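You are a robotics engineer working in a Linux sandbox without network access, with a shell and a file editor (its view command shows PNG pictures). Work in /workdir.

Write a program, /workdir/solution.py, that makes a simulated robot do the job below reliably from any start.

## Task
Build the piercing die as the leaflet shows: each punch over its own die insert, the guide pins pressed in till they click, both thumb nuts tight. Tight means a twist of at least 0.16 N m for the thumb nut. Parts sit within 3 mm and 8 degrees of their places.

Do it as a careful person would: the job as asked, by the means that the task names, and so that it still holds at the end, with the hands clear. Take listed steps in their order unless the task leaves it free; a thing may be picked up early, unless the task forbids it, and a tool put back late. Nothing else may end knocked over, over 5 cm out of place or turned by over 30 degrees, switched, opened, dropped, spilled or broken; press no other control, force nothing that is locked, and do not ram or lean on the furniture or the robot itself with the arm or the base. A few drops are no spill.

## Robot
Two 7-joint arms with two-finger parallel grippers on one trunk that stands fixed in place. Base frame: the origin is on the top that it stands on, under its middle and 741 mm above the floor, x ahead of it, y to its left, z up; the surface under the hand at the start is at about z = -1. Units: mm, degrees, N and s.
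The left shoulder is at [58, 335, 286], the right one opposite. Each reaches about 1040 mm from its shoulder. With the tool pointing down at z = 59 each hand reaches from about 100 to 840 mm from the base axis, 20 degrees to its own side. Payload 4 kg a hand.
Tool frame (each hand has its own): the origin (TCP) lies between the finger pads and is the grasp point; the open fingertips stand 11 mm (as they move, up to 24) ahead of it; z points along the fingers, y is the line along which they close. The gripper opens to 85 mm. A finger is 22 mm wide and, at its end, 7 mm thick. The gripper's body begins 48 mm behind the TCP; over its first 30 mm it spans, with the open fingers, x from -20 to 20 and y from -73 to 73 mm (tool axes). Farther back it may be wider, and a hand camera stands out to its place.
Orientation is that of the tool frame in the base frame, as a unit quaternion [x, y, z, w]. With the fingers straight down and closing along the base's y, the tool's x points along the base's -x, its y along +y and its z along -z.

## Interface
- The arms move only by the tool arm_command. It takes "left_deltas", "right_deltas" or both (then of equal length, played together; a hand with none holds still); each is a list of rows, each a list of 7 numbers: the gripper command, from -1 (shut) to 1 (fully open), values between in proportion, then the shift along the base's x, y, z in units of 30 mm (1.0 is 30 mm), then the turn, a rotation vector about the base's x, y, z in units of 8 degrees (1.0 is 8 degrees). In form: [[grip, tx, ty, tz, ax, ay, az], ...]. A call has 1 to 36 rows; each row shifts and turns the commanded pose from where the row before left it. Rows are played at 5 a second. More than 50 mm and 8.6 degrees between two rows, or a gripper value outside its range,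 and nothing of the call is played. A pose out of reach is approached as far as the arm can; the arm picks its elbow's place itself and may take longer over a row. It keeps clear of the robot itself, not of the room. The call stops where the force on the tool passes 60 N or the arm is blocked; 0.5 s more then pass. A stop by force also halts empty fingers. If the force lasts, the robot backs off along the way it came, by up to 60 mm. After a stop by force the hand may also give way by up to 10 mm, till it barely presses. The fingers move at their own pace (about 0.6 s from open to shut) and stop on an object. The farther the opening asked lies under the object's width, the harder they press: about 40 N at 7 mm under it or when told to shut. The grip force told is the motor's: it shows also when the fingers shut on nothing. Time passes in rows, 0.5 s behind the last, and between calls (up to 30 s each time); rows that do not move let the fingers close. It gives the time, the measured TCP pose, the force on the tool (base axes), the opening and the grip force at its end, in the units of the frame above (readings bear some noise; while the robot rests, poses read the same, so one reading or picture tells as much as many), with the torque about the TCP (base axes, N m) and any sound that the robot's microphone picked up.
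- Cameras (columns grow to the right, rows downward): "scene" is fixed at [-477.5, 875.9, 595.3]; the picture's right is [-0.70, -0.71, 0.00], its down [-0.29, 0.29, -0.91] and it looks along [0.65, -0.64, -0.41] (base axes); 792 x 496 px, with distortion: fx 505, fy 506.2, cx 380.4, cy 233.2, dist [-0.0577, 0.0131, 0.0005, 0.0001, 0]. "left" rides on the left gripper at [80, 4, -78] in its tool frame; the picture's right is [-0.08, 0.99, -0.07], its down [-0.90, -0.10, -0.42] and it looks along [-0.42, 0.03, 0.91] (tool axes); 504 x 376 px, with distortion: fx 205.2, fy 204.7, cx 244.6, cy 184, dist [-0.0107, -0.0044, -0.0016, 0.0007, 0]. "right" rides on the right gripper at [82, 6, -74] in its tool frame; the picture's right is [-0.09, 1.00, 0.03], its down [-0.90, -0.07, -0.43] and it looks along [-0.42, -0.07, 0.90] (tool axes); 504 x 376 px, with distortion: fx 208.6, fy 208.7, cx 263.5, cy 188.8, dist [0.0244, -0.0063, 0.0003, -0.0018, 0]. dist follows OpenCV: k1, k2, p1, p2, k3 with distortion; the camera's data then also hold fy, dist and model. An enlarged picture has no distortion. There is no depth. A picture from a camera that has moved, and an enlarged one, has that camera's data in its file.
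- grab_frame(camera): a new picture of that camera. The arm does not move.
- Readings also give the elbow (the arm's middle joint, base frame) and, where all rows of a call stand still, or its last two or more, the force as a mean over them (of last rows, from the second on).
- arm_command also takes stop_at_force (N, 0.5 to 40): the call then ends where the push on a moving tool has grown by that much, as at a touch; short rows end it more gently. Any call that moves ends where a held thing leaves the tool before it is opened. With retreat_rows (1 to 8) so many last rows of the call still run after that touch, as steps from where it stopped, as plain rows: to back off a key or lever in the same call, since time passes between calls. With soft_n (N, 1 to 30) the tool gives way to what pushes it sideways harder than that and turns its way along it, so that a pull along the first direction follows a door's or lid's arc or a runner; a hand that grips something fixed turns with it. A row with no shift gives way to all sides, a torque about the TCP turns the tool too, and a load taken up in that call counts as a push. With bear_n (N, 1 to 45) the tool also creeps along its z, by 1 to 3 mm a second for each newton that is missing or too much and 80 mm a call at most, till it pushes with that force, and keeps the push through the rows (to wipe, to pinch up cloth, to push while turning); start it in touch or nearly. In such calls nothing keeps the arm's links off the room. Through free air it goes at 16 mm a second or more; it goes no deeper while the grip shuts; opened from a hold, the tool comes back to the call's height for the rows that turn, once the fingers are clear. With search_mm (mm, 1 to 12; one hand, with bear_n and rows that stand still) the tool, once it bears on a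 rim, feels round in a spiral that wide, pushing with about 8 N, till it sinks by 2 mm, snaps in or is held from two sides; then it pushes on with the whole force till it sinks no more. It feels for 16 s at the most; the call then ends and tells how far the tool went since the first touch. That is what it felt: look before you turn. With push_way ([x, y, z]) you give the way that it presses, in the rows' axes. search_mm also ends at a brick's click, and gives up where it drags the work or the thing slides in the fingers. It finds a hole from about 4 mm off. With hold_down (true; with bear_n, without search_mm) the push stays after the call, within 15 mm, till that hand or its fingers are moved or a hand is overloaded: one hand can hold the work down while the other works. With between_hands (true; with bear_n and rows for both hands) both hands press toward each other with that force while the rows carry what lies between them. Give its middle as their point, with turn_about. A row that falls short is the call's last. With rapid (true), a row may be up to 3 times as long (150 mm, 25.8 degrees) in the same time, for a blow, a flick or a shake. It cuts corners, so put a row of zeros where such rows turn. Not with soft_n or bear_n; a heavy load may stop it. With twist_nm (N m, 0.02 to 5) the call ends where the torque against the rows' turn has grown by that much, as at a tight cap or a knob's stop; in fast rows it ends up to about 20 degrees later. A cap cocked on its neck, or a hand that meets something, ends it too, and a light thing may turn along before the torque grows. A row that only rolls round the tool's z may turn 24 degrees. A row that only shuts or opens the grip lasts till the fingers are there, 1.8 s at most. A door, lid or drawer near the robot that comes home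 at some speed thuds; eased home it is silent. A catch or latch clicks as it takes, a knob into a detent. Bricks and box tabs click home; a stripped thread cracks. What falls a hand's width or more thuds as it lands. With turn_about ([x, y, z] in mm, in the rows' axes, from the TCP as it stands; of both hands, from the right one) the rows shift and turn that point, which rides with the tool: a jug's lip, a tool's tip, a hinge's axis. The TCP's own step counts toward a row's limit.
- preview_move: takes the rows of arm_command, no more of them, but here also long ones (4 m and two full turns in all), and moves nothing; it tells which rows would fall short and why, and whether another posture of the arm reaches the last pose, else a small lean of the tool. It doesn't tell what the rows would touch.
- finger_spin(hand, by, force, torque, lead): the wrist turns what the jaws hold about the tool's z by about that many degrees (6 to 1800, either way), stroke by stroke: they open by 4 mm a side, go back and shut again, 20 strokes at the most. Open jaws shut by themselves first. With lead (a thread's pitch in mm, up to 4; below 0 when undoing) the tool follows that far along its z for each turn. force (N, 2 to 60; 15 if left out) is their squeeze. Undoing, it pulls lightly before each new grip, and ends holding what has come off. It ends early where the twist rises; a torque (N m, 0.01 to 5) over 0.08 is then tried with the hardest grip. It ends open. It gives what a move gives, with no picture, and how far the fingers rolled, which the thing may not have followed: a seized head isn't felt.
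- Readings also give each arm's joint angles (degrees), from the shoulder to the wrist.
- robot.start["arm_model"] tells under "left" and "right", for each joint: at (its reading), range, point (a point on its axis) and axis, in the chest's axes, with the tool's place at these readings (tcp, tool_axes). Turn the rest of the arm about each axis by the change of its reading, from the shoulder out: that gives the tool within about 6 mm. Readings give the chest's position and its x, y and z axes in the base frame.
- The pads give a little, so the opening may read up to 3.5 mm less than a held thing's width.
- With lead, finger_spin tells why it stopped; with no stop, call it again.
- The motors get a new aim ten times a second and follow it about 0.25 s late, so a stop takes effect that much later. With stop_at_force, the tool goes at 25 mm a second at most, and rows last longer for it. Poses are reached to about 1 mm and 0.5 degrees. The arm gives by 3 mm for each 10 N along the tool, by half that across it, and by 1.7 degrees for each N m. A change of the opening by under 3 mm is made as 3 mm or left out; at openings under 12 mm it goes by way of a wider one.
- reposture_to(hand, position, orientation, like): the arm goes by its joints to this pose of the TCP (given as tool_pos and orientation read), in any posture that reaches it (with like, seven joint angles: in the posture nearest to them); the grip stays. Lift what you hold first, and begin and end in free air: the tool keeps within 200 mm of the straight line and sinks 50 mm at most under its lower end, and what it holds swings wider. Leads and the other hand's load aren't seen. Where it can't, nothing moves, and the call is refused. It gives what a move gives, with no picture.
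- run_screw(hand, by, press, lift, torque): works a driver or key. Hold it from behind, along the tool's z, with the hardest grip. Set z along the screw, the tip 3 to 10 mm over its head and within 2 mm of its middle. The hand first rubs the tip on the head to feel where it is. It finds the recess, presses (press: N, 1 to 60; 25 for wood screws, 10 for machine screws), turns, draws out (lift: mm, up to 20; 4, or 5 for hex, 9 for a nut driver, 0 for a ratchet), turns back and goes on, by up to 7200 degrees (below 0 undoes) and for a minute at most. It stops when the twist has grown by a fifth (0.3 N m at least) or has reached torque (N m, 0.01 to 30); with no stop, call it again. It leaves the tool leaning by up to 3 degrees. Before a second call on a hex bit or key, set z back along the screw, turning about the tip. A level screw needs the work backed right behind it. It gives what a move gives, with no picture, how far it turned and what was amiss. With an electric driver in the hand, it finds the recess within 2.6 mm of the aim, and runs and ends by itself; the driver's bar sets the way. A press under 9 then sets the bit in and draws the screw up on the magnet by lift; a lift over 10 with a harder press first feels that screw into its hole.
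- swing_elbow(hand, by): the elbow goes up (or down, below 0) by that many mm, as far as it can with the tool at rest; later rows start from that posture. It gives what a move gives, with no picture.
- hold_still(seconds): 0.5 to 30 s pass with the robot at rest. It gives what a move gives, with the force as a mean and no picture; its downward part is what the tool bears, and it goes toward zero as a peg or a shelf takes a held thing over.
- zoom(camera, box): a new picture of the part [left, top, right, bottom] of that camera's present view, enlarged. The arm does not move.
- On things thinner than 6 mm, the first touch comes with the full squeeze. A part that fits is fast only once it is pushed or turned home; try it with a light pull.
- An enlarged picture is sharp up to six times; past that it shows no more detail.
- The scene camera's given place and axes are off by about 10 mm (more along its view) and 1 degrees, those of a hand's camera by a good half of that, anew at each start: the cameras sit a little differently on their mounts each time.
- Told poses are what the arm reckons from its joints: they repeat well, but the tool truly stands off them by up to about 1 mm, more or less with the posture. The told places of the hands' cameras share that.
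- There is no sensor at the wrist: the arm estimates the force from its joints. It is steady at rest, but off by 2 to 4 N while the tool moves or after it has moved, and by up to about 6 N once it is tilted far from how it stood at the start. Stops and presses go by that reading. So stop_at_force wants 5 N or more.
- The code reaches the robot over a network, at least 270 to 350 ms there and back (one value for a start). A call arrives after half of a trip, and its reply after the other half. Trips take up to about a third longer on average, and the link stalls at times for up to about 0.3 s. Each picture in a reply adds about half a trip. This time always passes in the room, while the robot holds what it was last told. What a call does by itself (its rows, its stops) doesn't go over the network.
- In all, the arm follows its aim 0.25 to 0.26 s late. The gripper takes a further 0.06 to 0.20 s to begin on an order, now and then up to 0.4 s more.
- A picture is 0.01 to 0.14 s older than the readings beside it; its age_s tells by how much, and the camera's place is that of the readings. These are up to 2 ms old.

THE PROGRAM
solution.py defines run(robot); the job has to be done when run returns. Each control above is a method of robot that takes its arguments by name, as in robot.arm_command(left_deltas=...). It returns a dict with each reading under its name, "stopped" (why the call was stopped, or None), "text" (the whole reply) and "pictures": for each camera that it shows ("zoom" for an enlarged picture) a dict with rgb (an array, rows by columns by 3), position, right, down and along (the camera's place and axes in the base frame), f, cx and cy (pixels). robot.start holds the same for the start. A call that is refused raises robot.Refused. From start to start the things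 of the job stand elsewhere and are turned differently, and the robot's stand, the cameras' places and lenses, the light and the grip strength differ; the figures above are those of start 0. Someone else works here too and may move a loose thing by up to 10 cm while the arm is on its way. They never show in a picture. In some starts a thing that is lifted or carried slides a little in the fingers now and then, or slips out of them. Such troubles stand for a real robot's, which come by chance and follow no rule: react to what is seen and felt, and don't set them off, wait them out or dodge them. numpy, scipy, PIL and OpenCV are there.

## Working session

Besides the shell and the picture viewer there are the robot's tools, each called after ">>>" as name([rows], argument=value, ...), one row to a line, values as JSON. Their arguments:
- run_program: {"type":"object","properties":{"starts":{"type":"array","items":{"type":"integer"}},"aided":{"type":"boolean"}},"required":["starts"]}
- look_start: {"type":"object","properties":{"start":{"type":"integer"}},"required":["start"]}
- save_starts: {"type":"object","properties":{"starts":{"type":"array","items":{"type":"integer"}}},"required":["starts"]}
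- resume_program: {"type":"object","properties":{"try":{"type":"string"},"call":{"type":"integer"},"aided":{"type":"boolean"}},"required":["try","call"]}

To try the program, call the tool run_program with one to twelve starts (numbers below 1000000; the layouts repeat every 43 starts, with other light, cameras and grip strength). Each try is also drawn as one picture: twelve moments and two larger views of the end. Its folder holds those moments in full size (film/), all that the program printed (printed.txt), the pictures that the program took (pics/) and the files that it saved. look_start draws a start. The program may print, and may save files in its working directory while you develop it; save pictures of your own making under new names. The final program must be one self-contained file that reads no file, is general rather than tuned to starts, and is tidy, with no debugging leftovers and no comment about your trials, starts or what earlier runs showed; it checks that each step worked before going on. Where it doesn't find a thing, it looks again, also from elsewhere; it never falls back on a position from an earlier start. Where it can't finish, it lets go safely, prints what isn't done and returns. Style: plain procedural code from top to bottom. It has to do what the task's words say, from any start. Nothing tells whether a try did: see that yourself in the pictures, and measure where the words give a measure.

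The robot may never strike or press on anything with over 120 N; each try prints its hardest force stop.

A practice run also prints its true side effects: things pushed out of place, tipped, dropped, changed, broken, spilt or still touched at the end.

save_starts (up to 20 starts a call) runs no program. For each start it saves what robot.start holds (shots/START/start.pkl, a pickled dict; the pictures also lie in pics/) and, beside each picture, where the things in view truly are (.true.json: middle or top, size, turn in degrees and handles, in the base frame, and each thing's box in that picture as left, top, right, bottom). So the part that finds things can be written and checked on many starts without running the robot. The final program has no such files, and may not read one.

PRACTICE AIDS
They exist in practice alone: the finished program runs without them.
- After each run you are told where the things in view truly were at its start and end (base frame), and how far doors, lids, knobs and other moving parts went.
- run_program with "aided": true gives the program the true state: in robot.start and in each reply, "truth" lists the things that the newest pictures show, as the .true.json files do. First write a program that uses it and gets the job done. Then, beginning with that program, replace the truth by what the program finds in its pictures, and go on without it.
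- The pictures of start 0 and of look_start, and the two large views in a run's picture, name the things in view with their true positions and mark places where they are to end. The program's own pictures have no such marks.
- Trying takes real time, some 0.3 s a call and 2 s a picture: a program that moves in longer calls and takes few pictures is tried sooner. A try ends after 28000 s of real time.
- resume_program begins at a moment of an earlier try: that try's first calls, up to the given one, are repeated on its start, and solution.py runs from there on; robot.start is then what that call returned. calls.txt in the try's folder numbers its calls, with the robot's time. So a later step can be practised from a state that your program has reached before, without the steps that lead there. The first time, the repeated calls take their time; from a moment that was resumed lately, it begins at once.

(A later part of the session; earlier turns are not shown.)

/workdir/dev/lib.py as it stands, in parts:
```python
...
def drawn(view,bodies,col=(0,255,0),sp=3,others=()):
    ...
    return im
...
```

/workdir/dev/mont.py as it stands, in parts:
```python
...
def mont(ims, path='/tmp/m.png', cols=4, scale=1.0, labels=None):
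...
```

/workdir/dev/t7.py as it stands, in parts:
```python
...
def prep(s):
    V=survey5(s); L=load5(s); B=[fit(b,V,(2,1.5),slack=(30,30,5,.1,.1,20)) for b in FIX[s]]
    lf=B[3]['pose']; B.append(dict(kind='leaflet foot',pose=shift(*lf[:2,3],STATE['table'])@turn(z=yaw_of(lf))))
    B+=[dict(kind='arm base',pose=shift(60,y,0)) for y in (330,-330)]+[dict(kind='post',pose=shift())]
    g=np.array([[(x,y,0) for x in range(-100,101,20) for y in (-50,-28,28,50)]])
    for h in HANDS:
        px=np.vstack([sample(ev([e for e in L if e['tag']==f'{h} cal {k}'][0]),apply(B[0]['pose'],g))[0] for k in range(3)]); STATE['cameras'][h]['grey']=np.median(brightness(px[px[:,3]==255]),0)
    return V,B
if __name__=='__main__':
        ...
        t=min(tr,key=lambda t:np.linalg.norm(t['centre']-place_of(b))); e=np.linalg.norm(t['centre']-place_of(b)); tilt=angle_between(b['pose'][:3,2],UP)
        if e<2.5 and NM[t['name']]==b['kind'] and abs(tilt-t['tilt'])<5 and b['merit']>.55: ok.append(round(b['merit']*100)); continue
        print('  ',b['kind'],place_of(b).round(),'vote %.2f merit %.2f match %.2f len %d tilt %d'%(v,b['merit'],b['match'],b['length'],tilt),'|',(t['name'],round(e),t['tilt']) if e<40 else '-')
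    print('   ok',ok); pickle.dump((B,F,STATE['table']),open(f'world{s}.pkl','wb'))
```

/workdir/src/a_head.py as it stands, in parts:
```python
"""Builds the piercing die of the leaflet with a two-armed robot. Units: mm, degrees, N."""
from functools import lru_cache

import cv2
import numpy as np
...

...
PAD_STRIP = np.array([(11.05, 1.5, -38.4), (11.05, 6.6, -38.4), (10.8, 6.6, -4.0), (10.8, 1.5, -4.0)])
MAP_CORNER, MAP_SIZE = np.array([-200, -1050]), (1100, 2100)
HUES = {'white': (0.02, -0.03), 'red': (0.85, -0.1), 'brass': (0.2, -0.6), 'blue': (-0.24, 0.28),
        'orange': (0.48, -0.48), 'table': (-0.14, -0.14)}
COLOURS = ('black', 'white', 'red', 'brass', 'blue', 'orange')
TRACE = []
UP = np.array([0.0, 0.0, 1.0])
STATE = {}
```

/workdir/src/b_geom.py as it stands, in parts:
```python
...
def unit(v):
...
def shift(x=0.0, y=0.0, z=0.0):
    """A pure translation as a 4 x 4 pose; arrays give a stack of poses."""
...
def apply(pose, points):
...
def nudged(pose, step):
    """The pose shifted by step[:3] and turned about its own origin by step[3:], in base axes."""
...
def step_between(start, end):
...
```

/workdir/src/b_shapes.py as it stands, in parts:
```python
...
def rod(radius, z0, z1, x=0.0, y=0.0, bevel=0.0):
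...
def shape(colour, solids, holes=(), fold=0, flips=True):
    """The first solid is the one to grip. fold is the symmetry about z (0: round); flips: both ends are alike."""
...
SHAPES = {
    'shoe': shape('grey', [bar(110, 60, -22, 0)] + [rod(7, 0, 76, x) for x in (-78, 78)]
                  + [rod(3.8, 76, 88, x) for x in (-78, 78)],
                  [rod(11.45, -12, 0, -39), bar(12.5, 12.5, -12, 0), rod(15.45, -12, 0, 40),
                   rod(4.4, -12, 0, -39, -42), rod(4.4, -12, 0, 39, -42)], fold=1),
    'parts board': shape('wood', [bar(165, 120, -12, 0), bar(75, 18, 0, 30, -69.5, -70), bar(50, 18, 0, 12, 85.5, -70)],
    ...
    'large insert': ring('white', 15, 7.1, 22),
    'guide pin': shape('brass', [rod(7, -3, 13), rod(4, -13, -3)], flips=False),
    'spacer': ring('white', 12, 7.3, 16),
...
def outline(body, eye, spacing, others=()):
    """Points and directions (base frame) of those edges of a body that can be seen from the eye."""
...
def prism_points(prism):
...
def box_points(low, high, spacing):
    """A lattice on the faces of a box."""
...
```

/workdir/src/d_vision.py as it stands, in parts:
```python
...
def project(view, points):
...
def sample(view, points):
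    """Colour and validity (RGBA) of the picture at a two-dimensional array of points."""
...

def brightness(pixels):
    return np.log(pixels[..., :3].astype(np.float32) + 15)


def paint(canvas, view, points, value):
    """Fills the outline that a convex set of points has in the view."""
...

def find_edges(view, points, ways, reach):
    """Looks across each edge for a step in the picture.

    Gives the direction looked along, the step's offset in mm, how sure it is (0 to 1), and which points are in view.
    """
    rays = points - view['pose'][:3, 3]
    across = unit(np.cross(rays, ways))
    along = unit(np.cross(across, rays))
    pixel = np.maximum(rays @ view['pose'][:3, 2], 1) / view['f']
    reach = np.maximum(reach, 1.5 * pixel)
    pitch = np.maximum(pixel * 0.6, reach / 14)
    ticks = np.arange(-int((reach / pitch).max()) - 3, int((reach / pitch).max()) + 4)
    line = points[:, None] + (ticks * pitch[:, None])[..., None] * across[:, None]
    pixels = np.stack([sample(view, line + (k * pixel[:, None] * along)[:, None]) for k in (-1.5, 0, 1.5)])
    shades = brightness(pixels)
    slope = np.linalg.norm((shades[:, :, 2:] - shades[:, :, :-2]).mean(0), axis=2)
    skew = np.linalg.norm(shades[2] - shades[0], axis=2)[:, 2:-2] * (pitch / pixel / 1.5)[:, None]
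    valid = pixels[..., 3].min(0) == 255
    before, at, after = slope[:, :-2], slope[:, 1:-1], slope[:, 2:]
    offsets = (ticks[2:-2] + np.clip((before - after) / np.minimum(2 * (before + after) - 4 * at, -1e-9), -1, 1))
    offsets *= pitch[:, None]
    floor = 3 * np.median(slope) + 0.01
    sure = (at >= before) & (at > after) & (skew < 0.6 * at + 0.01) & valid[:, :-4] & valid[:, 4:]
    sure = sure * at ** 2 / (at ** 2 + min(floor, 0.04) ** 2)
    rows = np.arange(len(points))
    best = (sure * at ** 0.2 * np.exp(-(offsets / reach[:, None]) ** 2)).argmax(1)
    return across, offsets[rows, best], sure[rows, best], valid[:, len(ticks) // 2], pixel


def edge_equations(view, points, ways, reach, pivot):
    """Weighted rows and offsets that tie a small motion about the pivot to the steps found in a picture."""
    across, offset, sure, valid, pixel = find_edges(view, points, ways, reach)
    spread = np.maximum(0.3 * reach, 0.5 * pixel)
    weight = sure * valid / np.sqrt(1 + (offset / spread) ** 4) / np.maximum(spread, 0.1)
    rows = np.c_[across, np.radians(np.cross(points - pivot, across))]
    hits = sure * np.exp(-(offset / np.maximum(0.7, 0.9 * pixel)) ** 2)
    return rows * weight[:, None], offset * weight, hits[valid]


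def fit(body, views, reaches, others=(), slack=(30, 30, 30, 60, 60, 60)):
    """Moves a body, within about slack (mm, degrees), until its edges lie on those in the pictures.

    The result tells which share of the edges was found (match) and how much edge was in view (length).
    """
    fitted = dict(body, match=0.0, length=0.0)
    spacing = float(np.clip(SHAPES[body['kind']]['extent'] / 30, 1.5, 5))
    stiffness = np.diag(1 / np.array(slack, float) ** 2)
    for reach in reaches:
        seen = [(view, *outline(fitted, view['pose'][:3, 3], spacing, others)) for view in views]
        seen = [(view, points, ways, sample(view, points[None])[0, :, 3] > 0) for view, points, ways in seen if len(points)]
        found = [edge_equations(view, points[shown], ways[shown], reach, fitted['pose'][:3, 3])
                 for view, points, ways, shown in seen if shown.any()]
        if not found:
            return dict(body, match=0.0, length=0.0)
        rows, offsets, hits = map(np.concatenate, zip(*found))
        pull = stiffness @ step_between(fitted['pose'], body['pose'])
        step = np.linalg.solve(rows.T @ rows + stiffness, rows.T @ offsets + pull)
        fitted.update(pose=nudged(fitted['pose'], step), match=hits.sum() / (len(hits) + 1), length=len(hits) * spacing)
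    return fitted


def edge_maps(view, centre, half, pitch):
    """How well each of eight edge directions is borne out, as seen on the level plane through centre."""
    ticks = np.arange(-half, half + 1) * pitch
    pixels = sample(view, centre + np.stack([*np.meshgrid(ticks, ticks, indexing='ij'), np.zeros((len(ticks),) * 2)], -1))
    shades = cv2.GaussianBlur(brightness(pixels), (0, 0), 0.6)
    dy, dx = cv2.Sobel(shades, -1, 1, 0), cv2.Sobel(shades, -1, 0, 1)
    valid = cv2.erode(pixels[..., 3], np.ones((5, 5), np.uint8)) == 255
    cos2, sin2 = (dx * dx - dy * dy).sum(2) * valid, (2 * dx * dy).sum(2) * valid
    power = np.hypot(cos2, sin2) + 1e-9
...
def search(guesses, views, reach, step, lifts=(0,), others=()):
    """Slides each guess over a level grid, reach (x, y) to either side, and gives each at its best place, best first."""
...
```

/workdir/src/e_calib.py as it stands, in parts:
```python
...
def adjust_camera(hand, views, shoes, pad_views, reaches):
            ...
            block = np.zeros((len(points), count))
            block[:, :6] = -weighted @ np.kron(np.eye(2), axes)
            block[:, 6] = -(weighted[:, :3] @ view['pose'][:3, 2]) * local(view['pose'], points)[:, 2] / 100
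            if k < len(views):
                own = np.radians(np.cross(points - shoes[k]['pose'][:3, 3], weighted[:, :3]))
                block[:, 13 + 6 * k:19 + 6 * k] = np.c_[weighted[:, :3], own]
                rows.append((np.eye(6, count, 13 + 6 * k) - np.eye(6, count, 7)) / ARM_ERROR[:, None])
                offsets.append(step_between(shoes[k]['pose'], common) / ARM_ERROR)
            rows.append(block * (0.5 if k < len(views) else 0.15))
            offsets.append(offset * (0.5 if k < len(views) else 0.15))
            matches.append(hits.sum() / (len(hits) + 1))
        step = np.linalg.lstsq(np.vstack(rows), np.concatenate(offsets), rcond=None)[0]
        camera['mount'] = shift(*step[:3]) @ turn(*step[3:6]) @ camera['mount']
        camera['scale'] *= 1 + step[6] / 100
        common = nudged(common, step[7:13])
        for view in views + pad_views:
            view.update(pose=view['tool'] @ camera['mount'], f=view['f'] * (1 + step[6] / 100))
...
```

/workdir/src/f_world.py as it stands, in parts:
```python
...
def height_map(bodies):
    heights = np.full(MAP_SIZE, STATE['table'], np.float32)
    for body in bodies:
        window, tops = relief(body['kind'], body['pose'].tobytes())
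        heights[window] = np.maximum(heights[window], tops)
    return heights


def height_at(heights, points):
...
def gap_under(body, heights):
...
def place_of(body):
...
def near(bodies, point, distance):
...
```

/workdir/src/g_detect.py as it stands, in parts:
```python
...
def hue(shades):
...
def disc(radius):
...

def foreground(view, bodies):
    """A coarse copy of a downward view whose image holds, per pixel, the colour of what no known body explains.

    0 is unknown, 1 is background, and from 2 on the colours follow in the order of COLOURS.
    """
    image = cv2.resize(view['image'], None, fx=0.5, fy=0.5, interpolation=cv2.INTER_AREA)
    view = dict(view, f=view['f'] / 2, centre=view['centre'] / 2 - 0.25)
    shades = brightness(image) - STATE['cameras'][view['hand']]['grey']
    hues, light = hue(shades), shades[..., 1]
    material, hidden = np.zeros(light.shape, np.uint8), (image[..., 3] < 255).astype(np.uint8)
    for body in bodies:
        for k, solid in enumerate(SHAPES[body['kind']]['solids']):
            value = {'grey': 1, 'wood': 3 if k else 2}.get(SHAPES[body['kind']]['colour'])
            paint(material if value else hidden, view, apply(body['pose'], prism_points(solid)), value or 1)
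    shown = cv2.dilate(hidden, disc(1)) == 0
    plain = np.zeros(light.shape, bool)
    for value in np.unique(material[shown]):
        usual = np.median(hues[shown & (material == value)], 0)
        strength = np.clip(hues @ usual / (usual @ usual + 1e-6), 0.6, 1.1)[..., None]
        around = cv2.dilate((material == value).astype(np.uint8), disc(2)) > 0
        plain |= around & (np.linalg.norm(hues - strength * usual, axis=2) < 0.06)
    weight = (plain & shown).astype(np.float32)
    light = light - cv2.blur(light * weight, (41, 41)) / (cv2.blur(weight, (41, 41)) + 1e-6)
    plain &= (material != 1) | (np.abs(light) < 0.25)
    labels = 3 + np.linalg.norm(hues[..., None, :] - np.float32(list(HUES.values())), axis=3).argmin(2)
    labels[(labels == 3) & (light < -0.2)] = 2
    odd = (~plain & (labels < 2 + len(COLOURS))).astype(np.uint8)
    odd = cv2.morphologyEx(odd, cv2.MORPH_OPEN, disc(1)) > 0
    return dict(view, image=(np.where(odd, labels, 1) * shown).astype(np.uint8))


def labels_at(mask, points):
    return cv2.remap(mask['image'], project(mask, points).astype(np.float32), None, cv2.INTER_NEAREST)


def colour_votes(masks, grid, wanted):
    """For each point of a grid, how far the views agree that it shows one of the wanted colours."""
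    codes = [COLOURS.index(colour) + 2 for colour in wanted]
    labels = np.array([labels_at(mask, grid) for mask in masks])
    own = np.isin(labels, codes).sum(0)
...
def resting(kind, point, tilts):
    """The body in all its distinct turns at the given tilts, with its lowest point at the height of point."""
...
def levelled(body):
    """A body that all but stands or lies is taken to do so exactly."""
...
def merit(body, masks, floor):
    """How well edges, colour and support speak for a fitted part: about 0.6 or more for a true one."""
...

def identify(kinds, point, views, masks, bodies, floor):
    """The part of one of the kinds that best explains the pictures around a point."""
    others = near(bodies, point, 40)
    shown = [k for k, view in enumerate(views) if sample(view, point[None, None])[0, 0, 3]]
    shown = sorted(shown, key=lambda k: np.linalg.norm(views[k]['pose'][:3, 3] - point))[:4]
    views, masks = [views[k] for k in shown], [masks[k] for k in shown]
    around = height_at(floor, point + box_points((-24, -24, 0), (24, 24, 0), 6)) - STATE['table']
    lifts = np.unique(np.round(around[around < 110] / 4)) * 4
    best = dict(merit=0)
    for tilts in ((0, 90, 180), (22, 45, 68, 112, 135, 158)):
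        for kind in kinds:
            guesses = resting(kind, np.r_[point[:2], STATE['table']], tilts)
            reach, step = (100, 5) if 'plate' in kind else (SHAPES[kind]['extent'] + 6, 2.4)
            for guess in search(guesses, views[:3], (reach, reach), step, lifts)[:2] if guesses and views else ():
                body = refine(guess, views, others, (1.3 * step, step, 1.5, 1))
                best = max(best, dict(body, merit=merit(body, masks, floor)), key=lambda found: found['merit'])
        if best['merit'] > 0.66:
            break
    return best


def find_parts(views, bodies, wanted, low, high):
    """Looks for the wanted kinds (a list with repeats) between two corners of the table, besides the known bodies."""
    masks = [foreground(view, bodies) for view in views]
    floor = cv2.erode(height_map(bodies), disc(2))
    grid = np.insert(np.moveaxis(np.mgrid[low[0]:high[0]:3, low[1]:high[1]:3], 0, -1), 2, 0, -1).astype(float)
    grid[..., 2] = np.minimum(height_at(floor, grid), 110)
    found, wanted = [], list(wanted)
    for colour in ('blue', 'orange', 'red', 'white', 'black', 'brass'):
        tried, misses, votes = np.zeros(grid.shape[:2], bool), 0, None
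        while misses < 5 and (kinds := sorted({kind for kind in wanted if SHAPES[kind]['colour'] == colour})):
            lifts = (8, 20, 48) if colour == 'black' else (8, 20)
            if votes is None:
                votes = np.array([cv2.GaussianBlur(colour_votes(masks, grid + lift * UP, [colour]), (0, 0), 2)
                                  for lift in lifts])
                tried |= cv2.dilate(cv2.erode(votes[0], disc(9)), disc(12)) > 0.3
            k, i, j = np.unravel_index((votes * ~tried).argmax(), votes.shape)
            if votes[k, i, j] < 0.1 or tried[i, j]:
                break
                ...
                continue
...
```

View /tmp/m.png

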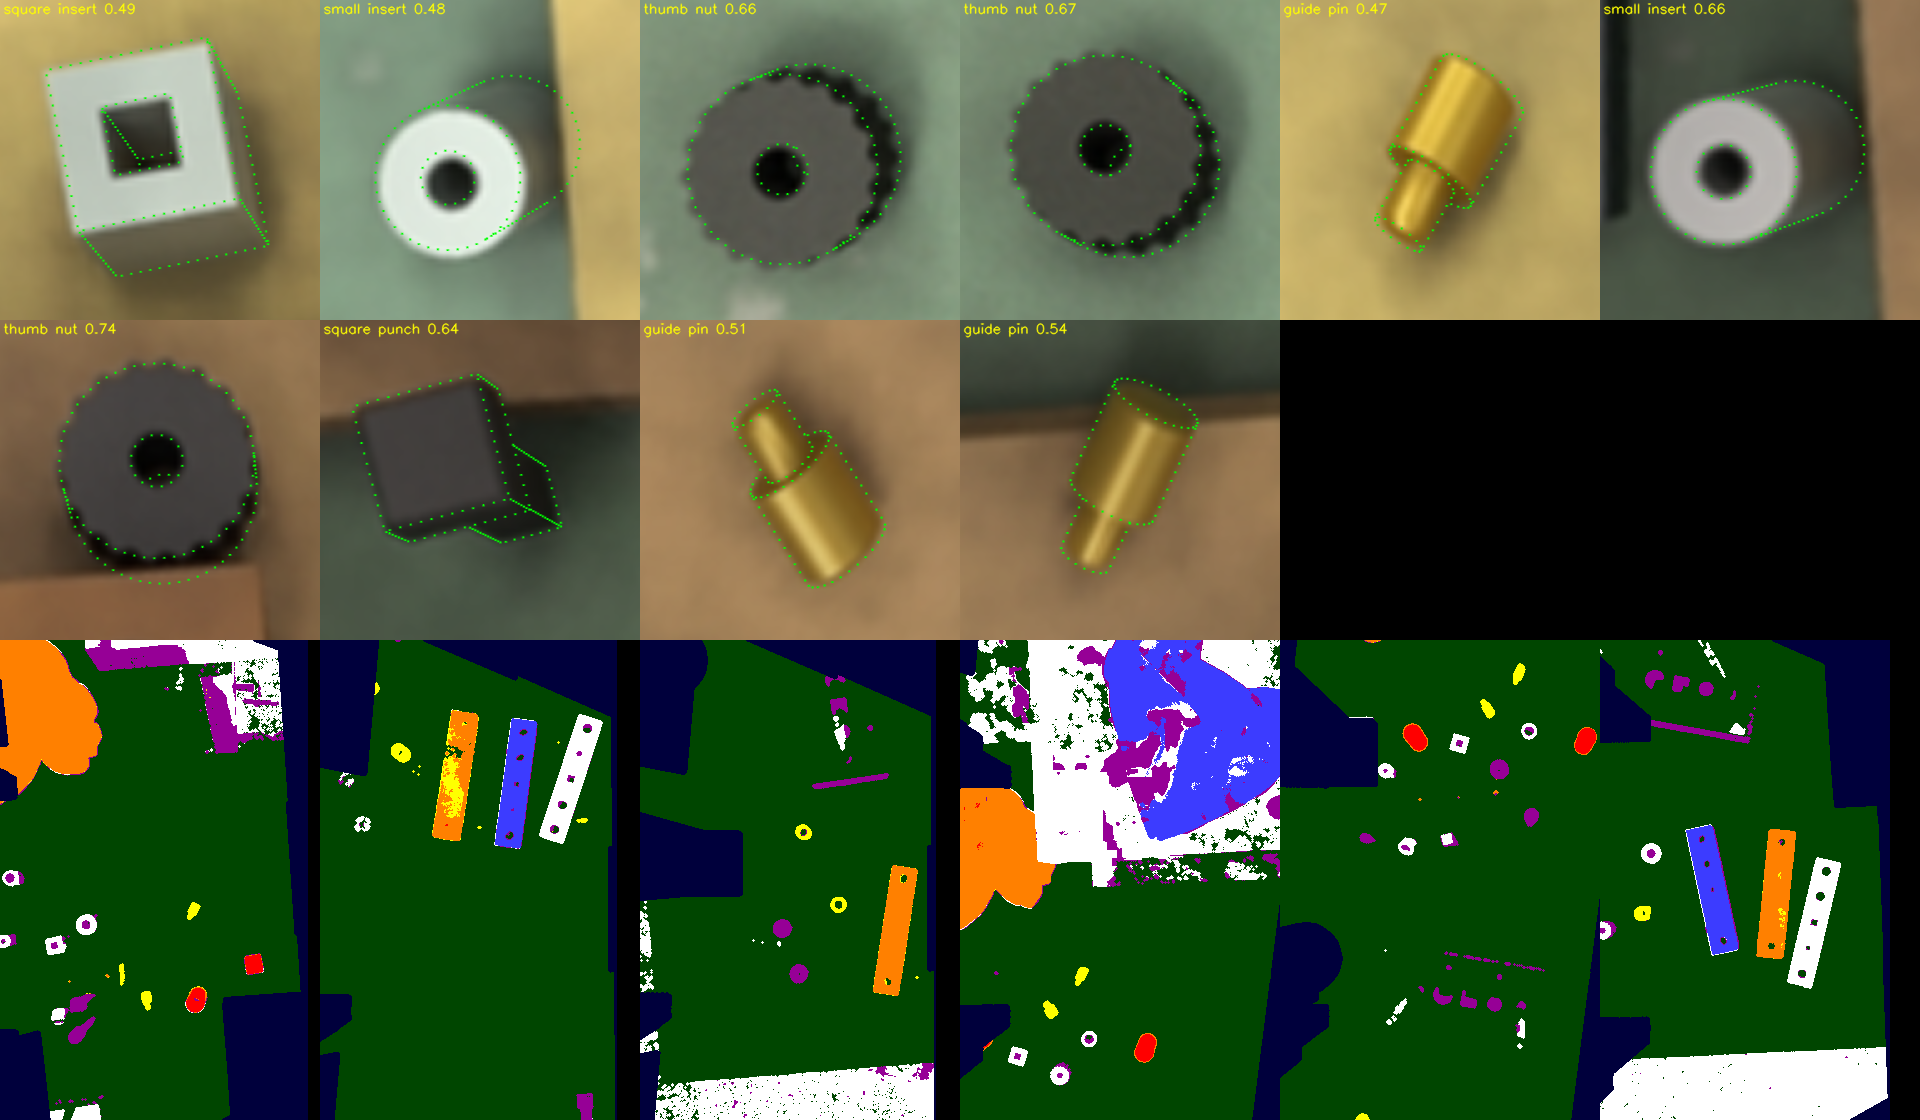

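```bash
cd /workdir/src; cat > /workdir/dev/ed.py <<'E'
import re
def sub(p,a,b,n=1):
    p='/workdir/src/'+p; s=open(p).read(); assert a in s,(p,a); open(p,'w').write(s.replace(a,b) if n==0 else s.replace(a,b,n))
def fn(p,name,new):
    """replace a top-level function"""
    p='/workdir/src/'+p; s=open(p).read(); m=re.search(r'^def '+name+r'\(.*?(?=^\S|\Z)(?<!\A)',s,re.S|re.M)
    a=s.index('def '+name+'('); m=re.search(r'\n\n\n(?=\S)|\n*\Z',s[a:]); open(p,'w').write(s[:a]+new.strip('\n')+s[a+m.start():])
E
cd ../dev; python - <<'E'
from ed import *
fn('d_vision.py','find_edges','''
def find_edges(view, points, ways, reach):
    """Looks across each edge for a step in the picture.

    Gives the direction looked along, the step's offset in mm, how sure it is (0 to 1), which points are in view,
    and the size of a pixel there.
    """
    rays = points - view['pose'][:3, 3]
    across = unit(np.cross(rays, ways))
    along = unit(np.cross(across, rays))
    pixel = np.maximum(rays @ view['pose'][:3, 2], 1)[:, None] / view['f']
    reach = np.maximum(reach, 1.5 * pixel)
    pitch = np.maximum(0.6 * pixel, reach / 14)
    count = int((reach / pitch).max()) + 5
    ticks = np.arange(-count, count + 1)
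    line = points[:, None] + (ticks * pitch)[..., None] * across[:, None]
    pixels = np.float32([sample(view, line + (k * pixel * along)[:, None]) for k in (-1.5, 0, 1.5)])
    valid = pixels[..., 3].min(0) == 255
    shades = pixels[..., :3] / (pixels[..., :3].mean((0, 2), keepdims=True) + 15)
    slope = np.linalg.norm((shades[:, :, 2:] - shades[:, :, :-2]).mean(0), axis=2)
    skew = np.linalg.norm(shades[2] - shades[0], axis=2)[:, 2:-2] * pitch / (1.5 * pixel)
    before, at, after = slope[:, :-2], slope[:, 1:-1], slope[:, 2:]
    rise = at - cv2.erode(slope, np.ones((1, 7), np.uint8))[:, 1:-1]
    offsets = (ticks[2:-2] + np.clip((before - after) / np.minimum(2 * (before + after) - 4 * at, -1e-9), -1, 1)) * pitch
    peaks = (at >= before) & (at > after) & (skew < 0.6 * at + 0.01) & valid[:, :-4] & valid[:, 4:]
    sure = peaks * rise ** 2 / (rise ** 2 + min(0.04, 2 * np.median(slope) + 0.005) ** 2)
    best = np.arange(len(points)), (sure * rise ** 0.3 * np.exp(-(offsets / reach) ** 2)).argmax(1)
    return across, offsets[best], sure[best], valid[:, count - 2:count + 3].all(1), pixel[:, 0]
''')
fn('d_vision.py','edge_equations','''
def edge_equations(view, points, ways, reach, pivot):
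    """Weighted rows and offsets that tie a small motion about the pivot to the steps found in a picture."""
    across, offset, sure, valid, pixel = find_edges(view, points, ways, reach)
    spread = np.maximum(0.35 * reach, 0.6 * pixel)
    weight = sure * valid / np.sqrt(1 + (offset / spread) ** 4) / (0.2 + pixel)
    rows = np.c_[across, np.radians(np.cross(points - pivot, across))]
    hits = sure * np.exp(-(offset / np.maximum(0.5, pixel)) ** 2)
    return rows * weight[:, None], offset * weight, hits[valid]
''')
fn('d_vision.py','fit','''
def fit(body, views, reaches, others=(), slack=(30, 30, 30, 60, 60, 60)):
    """Moves a body, within about slack (mm, degrees), until its edges lie on those in the pictures.

    Each view may be off by the arm's small errors. The result tells which share of the edges was found (match) and
    how much edge was in view (length).
    """
    fitted = dict(body)
    spacing = float(np.clip(SHAPES[body['kind']]['extent'] / 35, 1.5, 5))
    errors = [0.002 * np.linalg.norm(view['pose'][:3, 3] - body['pose'][:3, 3]) for view in views]
    give = np.r_[slack, np.repeat(errors, 3) if len(views) > 1 else np.full(3 * len(views), 0.01)]
    drifts = np.zeros((len(views), 3))
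    for reach in reaches:
        rows, hits = [np.diag(1 / give)], [[]]
        offsets = [np.r_[step_between(fitted['pose'], body['pose']), -drifts.ravel()] / give]
        for k, view in enumerate(views):
            points, ways = outline(fitted, view['pose'][:3, 3], spacing, others)
            shown = in_view(view, points)
            if shown.any():
                block, offset, hit = edge_equations(view, points[shown] + drifts[k], ways[shown], reach,
                                                    fitted['pose'][:3, 3])
                rows.append(np.c_[block, block[:, :3] @ np.eye(3, drifts.size, 3 * k)])
                offsets.append(offset)
                hits.append(hit)
        rows, hits = np.vstack(rows), np.concatenate(hits)
        step = np.linalg.solve(rows.T @ rows, rows.T @ np.concatenate(offsets))
        drifts += step[6:].reshape(-1, 3)
        fitted.update(pose=nudged(fitted['pose'], step), match=hits.sum() / (len(hits) + 1), length=len(hits) * spacing)
    return fitted
''')
sub('d_vision.py','def brightness','''def in_view(view, points):
    points = np.reshape(points, (1, -1, 3))
    return sample(view, points)[0, :, 3] == 255 if points.size else np.zeros(0, bool)


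def brightness''')
sub('e_calib.py','(0.5 if k < len(views) else 0.15)','(1 if k < len(views) else 0.5)',0)
sub('f_world.py',"heights = np.full(MAP_SIZE, STATE['table'], np.float32)","heights = np.where(STATE['clutter'], np.float32(STATE['table'] + CLUTTER_HEIGHT), np.float32(STATE['table']))")
sub('a_head.py','MAP_CORNER, ','CLUTTER_HEIGHT = 85\nMAP_CORNER, ')
sub('b_shapes.py',"[rod(7, -3, 13), rod(4, -13, -3)]","[rod(7, -3, 12.6), rod(4, -11.5, -3), rod(3, -13, -11.5)]")
fn('g_detect.py','foreground','''
def foreground(view, bodies):
    """A coarse copy of a downward view whose image holds, per pixel, the colour of what no known body explains.

    0 is unknown, 1 is background, and from 2 on the colours follow in the order of COLOURS.
    """
    image = cv2.resize(view['image'], None, fx=0.5, fy=0.5, interpolation=cv2.INTER_AREA)
    view = dict(view, f=view['f'] / 2, centre=view['centre'] / 2 - 0.25)
    shades = brightness(image) - STATE['cameras'][view['hand']]['grey']
    hues, light = hue(shades), shades[..., 1]
    material, hidden = np.zeros(light.shape, np.uint8), (image[..., 3] < 255).astype(np.uint8)
    for body in bodies:
        form = SHAPES[body['kind']]
        for k, prism in enumerate(form['solids'] + form['holes']):
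            points = apply(body['pose'], prism_points(prism))
            if form['colour'] == 'wood' and prism in form['solids']:
                paint(material, view, points, 3 if k else 2)
            else:
                paint(hidden, view, points, 1)
            if body['kind'] == 'shoe' and k == 0:
                paint(material, view, points[prism_points(prism)[:, 2] == 0], 1)
                paint(hidden, view, points[prism_points(prism)[:, 2] == 0], 0)
    shown = (cv2.dilate(hidden, disc(1)) == 0) & (image[..., 3] == 255)
    plain = np.zeros(light.shape, bool)
    for value in np.unique(material[shown]):
        typical = hues[shown & (material == value) & ((hues[..., 0] < -0.07) | (value > 0))]
        usual = np.median(typical, 0) if len(typical) else np.float32(HUES['table'])
        strength = np.clip(hues @ usual / (usual @ usual + 1e-6), 0.7, 1.1)[..., None]
        around = cv2.dilate((material == value).astype(np.uint8), disc(2)) > 0
        plain |= around & (np.linalg.norm(hues - strength * usual, axis=2) < 0.06)
    weight = (plain & shown).astype(np.float32)
    light = light - cv2.blur(light * weight, (41, 41)) / (cv2.blur(weight, (41, 41)) + 1e-6)
    plain &= (material != 1) | (np.abs(light) < 0.25)
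    labels = 3 + np.linalg.norm(hues[..., None, :] - np.float32(list(HUES.values())), axis=3).argmin(2)
    labels[(labels == 3) & (light < -0.1)] = 2
    odd = (~plain & (labels < 2 + len(COLOURS))).astype(np.uint8)
    odd = cv2.morphologyEx(odd, cv2.MORPH_OPEN, disc(1)) > 0
    return dict(view, image=(np.where(odd, labels, 1) * shown).astype(np.uint8))
''')
fn('g_detect.py','refine','''
def refine(body, views, others, floor, reaches=(3, 2, 1.5, 1)):
    """Fits a loose part to the views: resting level on the floor under it, unless the pictures say otherwise."""
    free = fit(body, views, reaches, others, slack=(5, 5, 2, 6, 6, 10))
    level = levelled(free) or levelled(body)
    if level is None:
        return free
    if abs(gap_under(level, floor)) < 4:
        level['pose'] = shift(z=-gap_under(level, floor)) @ level['pose']
    level = fit(level, views, reaches[1:], others, slack=(5, 5, 0.1, 0.01, 0.01, 10))
    return level if level['match'] > free['match'] - 0.05 else free
''')
fn('g_detect.py','identify','''
def identify(kinds, point, views, masks, bodies, floor):
    """The part of one of the kinds that best explains the pictures around a point."""
    others = near(bodies, point, 40)
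    shown = [k for k, view in enumerate(views) if in_view(view, point)[0]]
    shown = sorted(shown, key=lambda k: np.linalg.norm(views[k]['pose'][:3, 3] - point))[:4]
    views, masks = [views[k] for k in shown], [masks[k] for k in shown]
    around = height_at(floor, point + box_points((-24, -24, 0), (24, 24, 0), 3)) - STATE['table']
    best = dict(merit=0)
    for tilt_groups in (((0, 180), (90,)), ((22, 158), (45, 135), (68, 112))):
        for kind, tilts in product(kinds, tilt_groups):
            guesses = resting(kind, np.r_[point[:2], STATE['table']], tilts)
            reach, step, lifts = SHAPES[kind]['extent'] + 6, 2.4, np.unique(np.round(around[around < 110] / 4)) * 4
            if 'plate' in kind:
                reach, step, lifts = 100, 5, np.union1d(lifts, [20])
            for guess in search(guesses, views[:3], (reach, reach), step, lifts)[:2] if guesses and len(lifts) else ():
                body = refine(guess, views, others, floor, (1.3 * step, step, 1.5, 1))
                best = max(best, dict(body, merit=merit(body, masks, floor)), key=lambda found: found['merit'])
        if best['merit'] > 0.68:
            break
    return best
''')
sub('a_head.py','lru_cache\n','lru_cache\nfrom itertools import product\n')
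sub('g_detect.py','def find_parts','''def level_grid(low, high, pitch):
    return np.insert(np.moveaxis(np.mgrid[low[0]:high[0]:pitch, low[1]:high[1]:pitch], 0, -1).astype(float),
                     2, STATE['table'], -1)


def find_clutter(views, bodies):
    """Marks the wide areas that are not bare table: other things, and whatever lies past its edge."""
    masks = [foreground(view, bodies) for view in views]
    grid = level_grid(MAP_CORNER, MAP_CORNER + MAP_SIZE, 5)
    labels = np.array([labels_at(mask, grid + 15 * UP) for mask in masks])
    unseen = labels.max(0) == 0
    odd = cv2.blur(np.float32((labels > 1).sum(0) > 2 * (labels == 1).sum(0)), (5, 5)) > 0.3
    odd &= height_at(height_map(bodies), grid) < STATE['table'] + 1
    wide = cv2.morphologyEx(np.uint8(odd | unseen), cv2.MORPH_OPEN, disc(8))
    areas = cv2.connectedComponents(1 - cv2.dilate(wide, disc(1)))[1]
    table = areas == np.bincount(areas[areas > 0]).argmax()
    beside_robot = cv2.dilate(np.uint8(height_at(height_map(bodies), grid) > 125), disc(14)) > 0
    return np.kron(~table & ~unseen & ~beside_robot, np.ones((5, 5), bool))


def find_parts''')
sub('g_detect.py',"""    grid = np.insert(np.moveaxis(np.mgrid[low[0]:high[0]:3, low[1]:high[1]:3], 0, -1), 2, 0, -1).astype(float)
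""","    grid = level_grid(low, high, 3)\n")
sub('g_detect.py',"np.zeros(grid.shape[:2], bool), 0, None","height_at(STATE['clutter'], grid), 0, None")
sub('g_detect.py',"                tried |= cv2.dilate(cv2.erode(votes[0], disc(9)), disc(12)) > 0.3\n","")
p='t7.py'; s=open(p).read()
s=s.replace("    return V,B","    STATE['clutter']=np.zeros(MAP_SIZE,bool); STATE['clutter']=find_clutter(V,B)\n    return V,B").replace("STATE['table']),open","STATE['table'],STATE['clutter']),open").replace("        if e<2.5 and","        if e>40 and b['merit']>.62 and b['kind'] in('thumb nut','guide pin') or e<2.5 and"); open(p,'w').write(s)
E
(python t7.py 0 1 2 > /tmp/a.txt 2>&1 &  python t7.py 3 7 9 > /tmp/b.txt 2>&1; wait); cat /tmp/a.txt /tmp/b.txt
```

```text
== 0 10 found 19 s
   stripper plate [ 394. -128.   25.] vote 0.74 merit 0.45 match 0.77 len 3814 tilt 1 | ('punch holder plate', 1, 0)
   small insert [  50. -457.   98.] vote 0.64 merit 0.28 match 0.32 len 105 tilt 68 | -
   large insert [ 174. -455.  101.] vote 0.61 merit 0.32 match 0.34 len 459 tilt 66 | -
   spacer [352. 830.  13.] vote 0.61 merit 0.50 match 0.53 len 384 tilt 56 | -
   spacer [ 611. -361.   11.] vote 0.59 merit 0.22 match 0.35 len 382 tilt 90 | -
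   square insert [  23. -437.   11.] vote 0.58 merit 0.30 match 0.30 len 669 tilt 89 | -
   large insert [ 146. -448.   97.] vote 0.58 merit 0.33 match 0.34 len 462 tilt 89 | -
   small punch [471. 815.  92.] vote 0.56 merit 0.31 match 0.31 len 210 tilt 90 | -
   small punch [577. 811.  92.] vote 0.53 merit 0.26 match 0.26 len 126 tilt 89 | -
   small punch [528. 836. 100.] vote 0.52 merit 0.25 match 0.35 len 130 tilt 115 | -
   small punch [378. 863.  26.] vote 0.52 merit 0.14 match 0.20 len 420 tilt 179 | -
   small punch [577. 812.  91.] vote 0.51 merit 0.32 match 0.32 len 124 tilt 87 | -
   guide pin [427. 620.  17.] vote 0.55 merit 0.36 match 0.36 len 603 tilt 89 | -
   guide pin [461. 504.  17.] vote 0.49 merit 0.40 match 0.40 len 393 tilt 90 | ('guide pin', 2, 90)
   guide pin [427. 623.  17.] vote 0.29 merit 0.40 match 0.40 len 603 tilt 89 | -
   guide pin [426. 620.  19.] vote 0.26 merit 0.36 match 0.36 len 564 tilt 79 | -
   guide pin [464. 505.  17.] vote 0.24 merit 0.29 match 0.29 len 306 tilt 90 | ('guide pin', 3, 90)
   ok [81, 84, 87, 76, 80, 63, 69, 67]
Traceback (most recent call last):
  File "/workdir/dev/t7.py", line 17, in <module>
    F=find_parts(V,B,ALLK,(0,y-720),(680,y+620)); print('==',s,len(F),'found',round(time.time()-t),'s')
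  File "/workdir/src/g_detect.py", line 175, in find_parts
    body = identify(kinds, point, views, masks, bodies + found, floor)
  File "/workdir/src/g_detect.py", line 128, in identify
    best = max(best, dict(body, merit=merit(body, masks, floor)), key=lambda found: found['merit'])
                                      ~~~~~^^^^^^^^^^^^^^^^^^^^
  File "/workdir/src/g_detect.py", line 104, in merit
    labels = np.hstack([labels_at(mask, points) for mask in masks])
ValueError: need at least one array to concatenate
== 3 19 found 13 s
   spacer [ 145. -427.    7.] vote 0.37 merit 0.26 match 0.26 len 589 tilt 63 | -
   spacer [ 153. -648.   91.] vote 0.37 merit 0.13 match 0.13 len 226 tilt 68 | -
   large punch [680. 452.  20.] vote 0.61 merit 0.15 match 0.45 len 136 tilt 23 | -
   guide pin [343. 439.  11.] vote 0.56 merit 0.54 match 0.54 len 546 tilt 89 | -
   ok [88, 76, 88, 88, 85, 77, 75, 68, 72, 63, 80, 74, 76, 71, 79, 80, 61, 77]
== 7 14 found 14 s
   small insert [ 655. -340.    7.] vote 0.69 merit 0.22 match 0.23 len 462 tilt 90 | -
   spacer [ 670. -382.   10.] vote 0.69 merit 0.30 match 0.30 len 585 tilt 66 | -
   large insert [ 650. -343.   11.] vote 0.66 merit 0.32 match 0.32 len 693 tilt 89 | -
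   square insert [ 174. -449.   93.] vote 0.66 merit 0.30 match 0.30 len 513 tilt 89 | -
   large insert [ 666. -395.   10.] vote 0.66 merit 0.31 match 0.31 len 691 tilt 90 | -
   small punch [ 632. -405.   10.] vote 0.50 merit 0.14 match 0.14 len 597 tilt 69 | -
   guide pin [241. 659.  14.] vote 0.56 merit 0.61 match 0.61 len 667 tilt 90 | -
   guide pin [447. 606.  15.] vote 0.51 merit 0.58 match 0.58 len 298 tilt 89 | -
   collar [90. -7.  1.] vote 0.48 merit 0.51 match 0.81 len 754 tilt 0 | ('pillar collar', 1, 0)
   ok [85, 79, 88, 93, 89, 77, 79, 81, 72, 82, 74]
== 9 19 found 13 s
   small insert [ 342. -368.   13.] vote 0.74 merit 0.30 match 0.30 len 634 tilt 89 | ('punch holder plate', 11, 0)
   large insert [576. 599.   6.] vote 0.49 merit 0.07 match 0.49 len 462 tilt 90 | -
   small punch [490. 635.  -1.] vote 0.58 merit 0.45 match 0.45 len 196 tilt 83 | -
   ok [85, 81, 88, 92, 90, 83, 69, 80, 73, 69, 86, 86, 83, 74, 78, 82, 64, 71]
```

```bash
cd /workdir/dev; cat > t8.py <<'E'
from t7 import *
ims=[];lab=[]; big=[]
PAL=np.array([(0,0,60),(0,70,0),(150,0,150),(255,255,255),(255,0,0),(255,255,0),(60,60,255),(255,128,0)],np.uint8)
def zoomed(v,X,k=5,r=160):
    u=project(v,X); M=np.array([[k,0,r-k*u[0]],[0,k,r-k*u[1]]])
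    return dict(v,f=v['f']*k,centre=(v['centre']-u)*k+r,image=cv2.warpAffine(v['image'],M,(2*r,2*r),flags=cv2.INTER_CUBIC))
if __name__=='__main__':
  for s in (0,7):
    V,B=prep(s); masks=[foreground(v,B) for v in V]; g=level_grid(MAP_CORNER,MAP_CORNER+MAP_SIZE,2.5)
    l=np.array([labels_at(m,g+15*UP) for m in masks]); im=PAL[l.max(0)]; c=height_at(STATE['clutter'],g); im[c]=im[c]//3+np.uint8([0,90,90]); big.append(im[::-1,::-1])
    big.append(V[6]['image'][::2,::2,:3].transpose(1,0,2)[::-1])
    if s==0:
        F=find_parts(V,B,['guide pin']*2,(380,450),(500,700)); b=TRACE[0][3]
        ims=[drawn(zoomed(v,place_of(b)),[b],sp=1.5) for v in V if in_view(v,place_of(b))[0]]
  mont(ims,cols=6); a=cv2.imread('/tmp/m.png'); mont(big,cols=2); b=cv2.imread('/tmp/m.png'); cv2.imwrite('/tmp/m.png',np.vstack([np.pad(a,((0,0),(0,b.shape[1]-a.shape[1]),(0,0))),b]))
E
python t8.py
```

```text
(no output)
```

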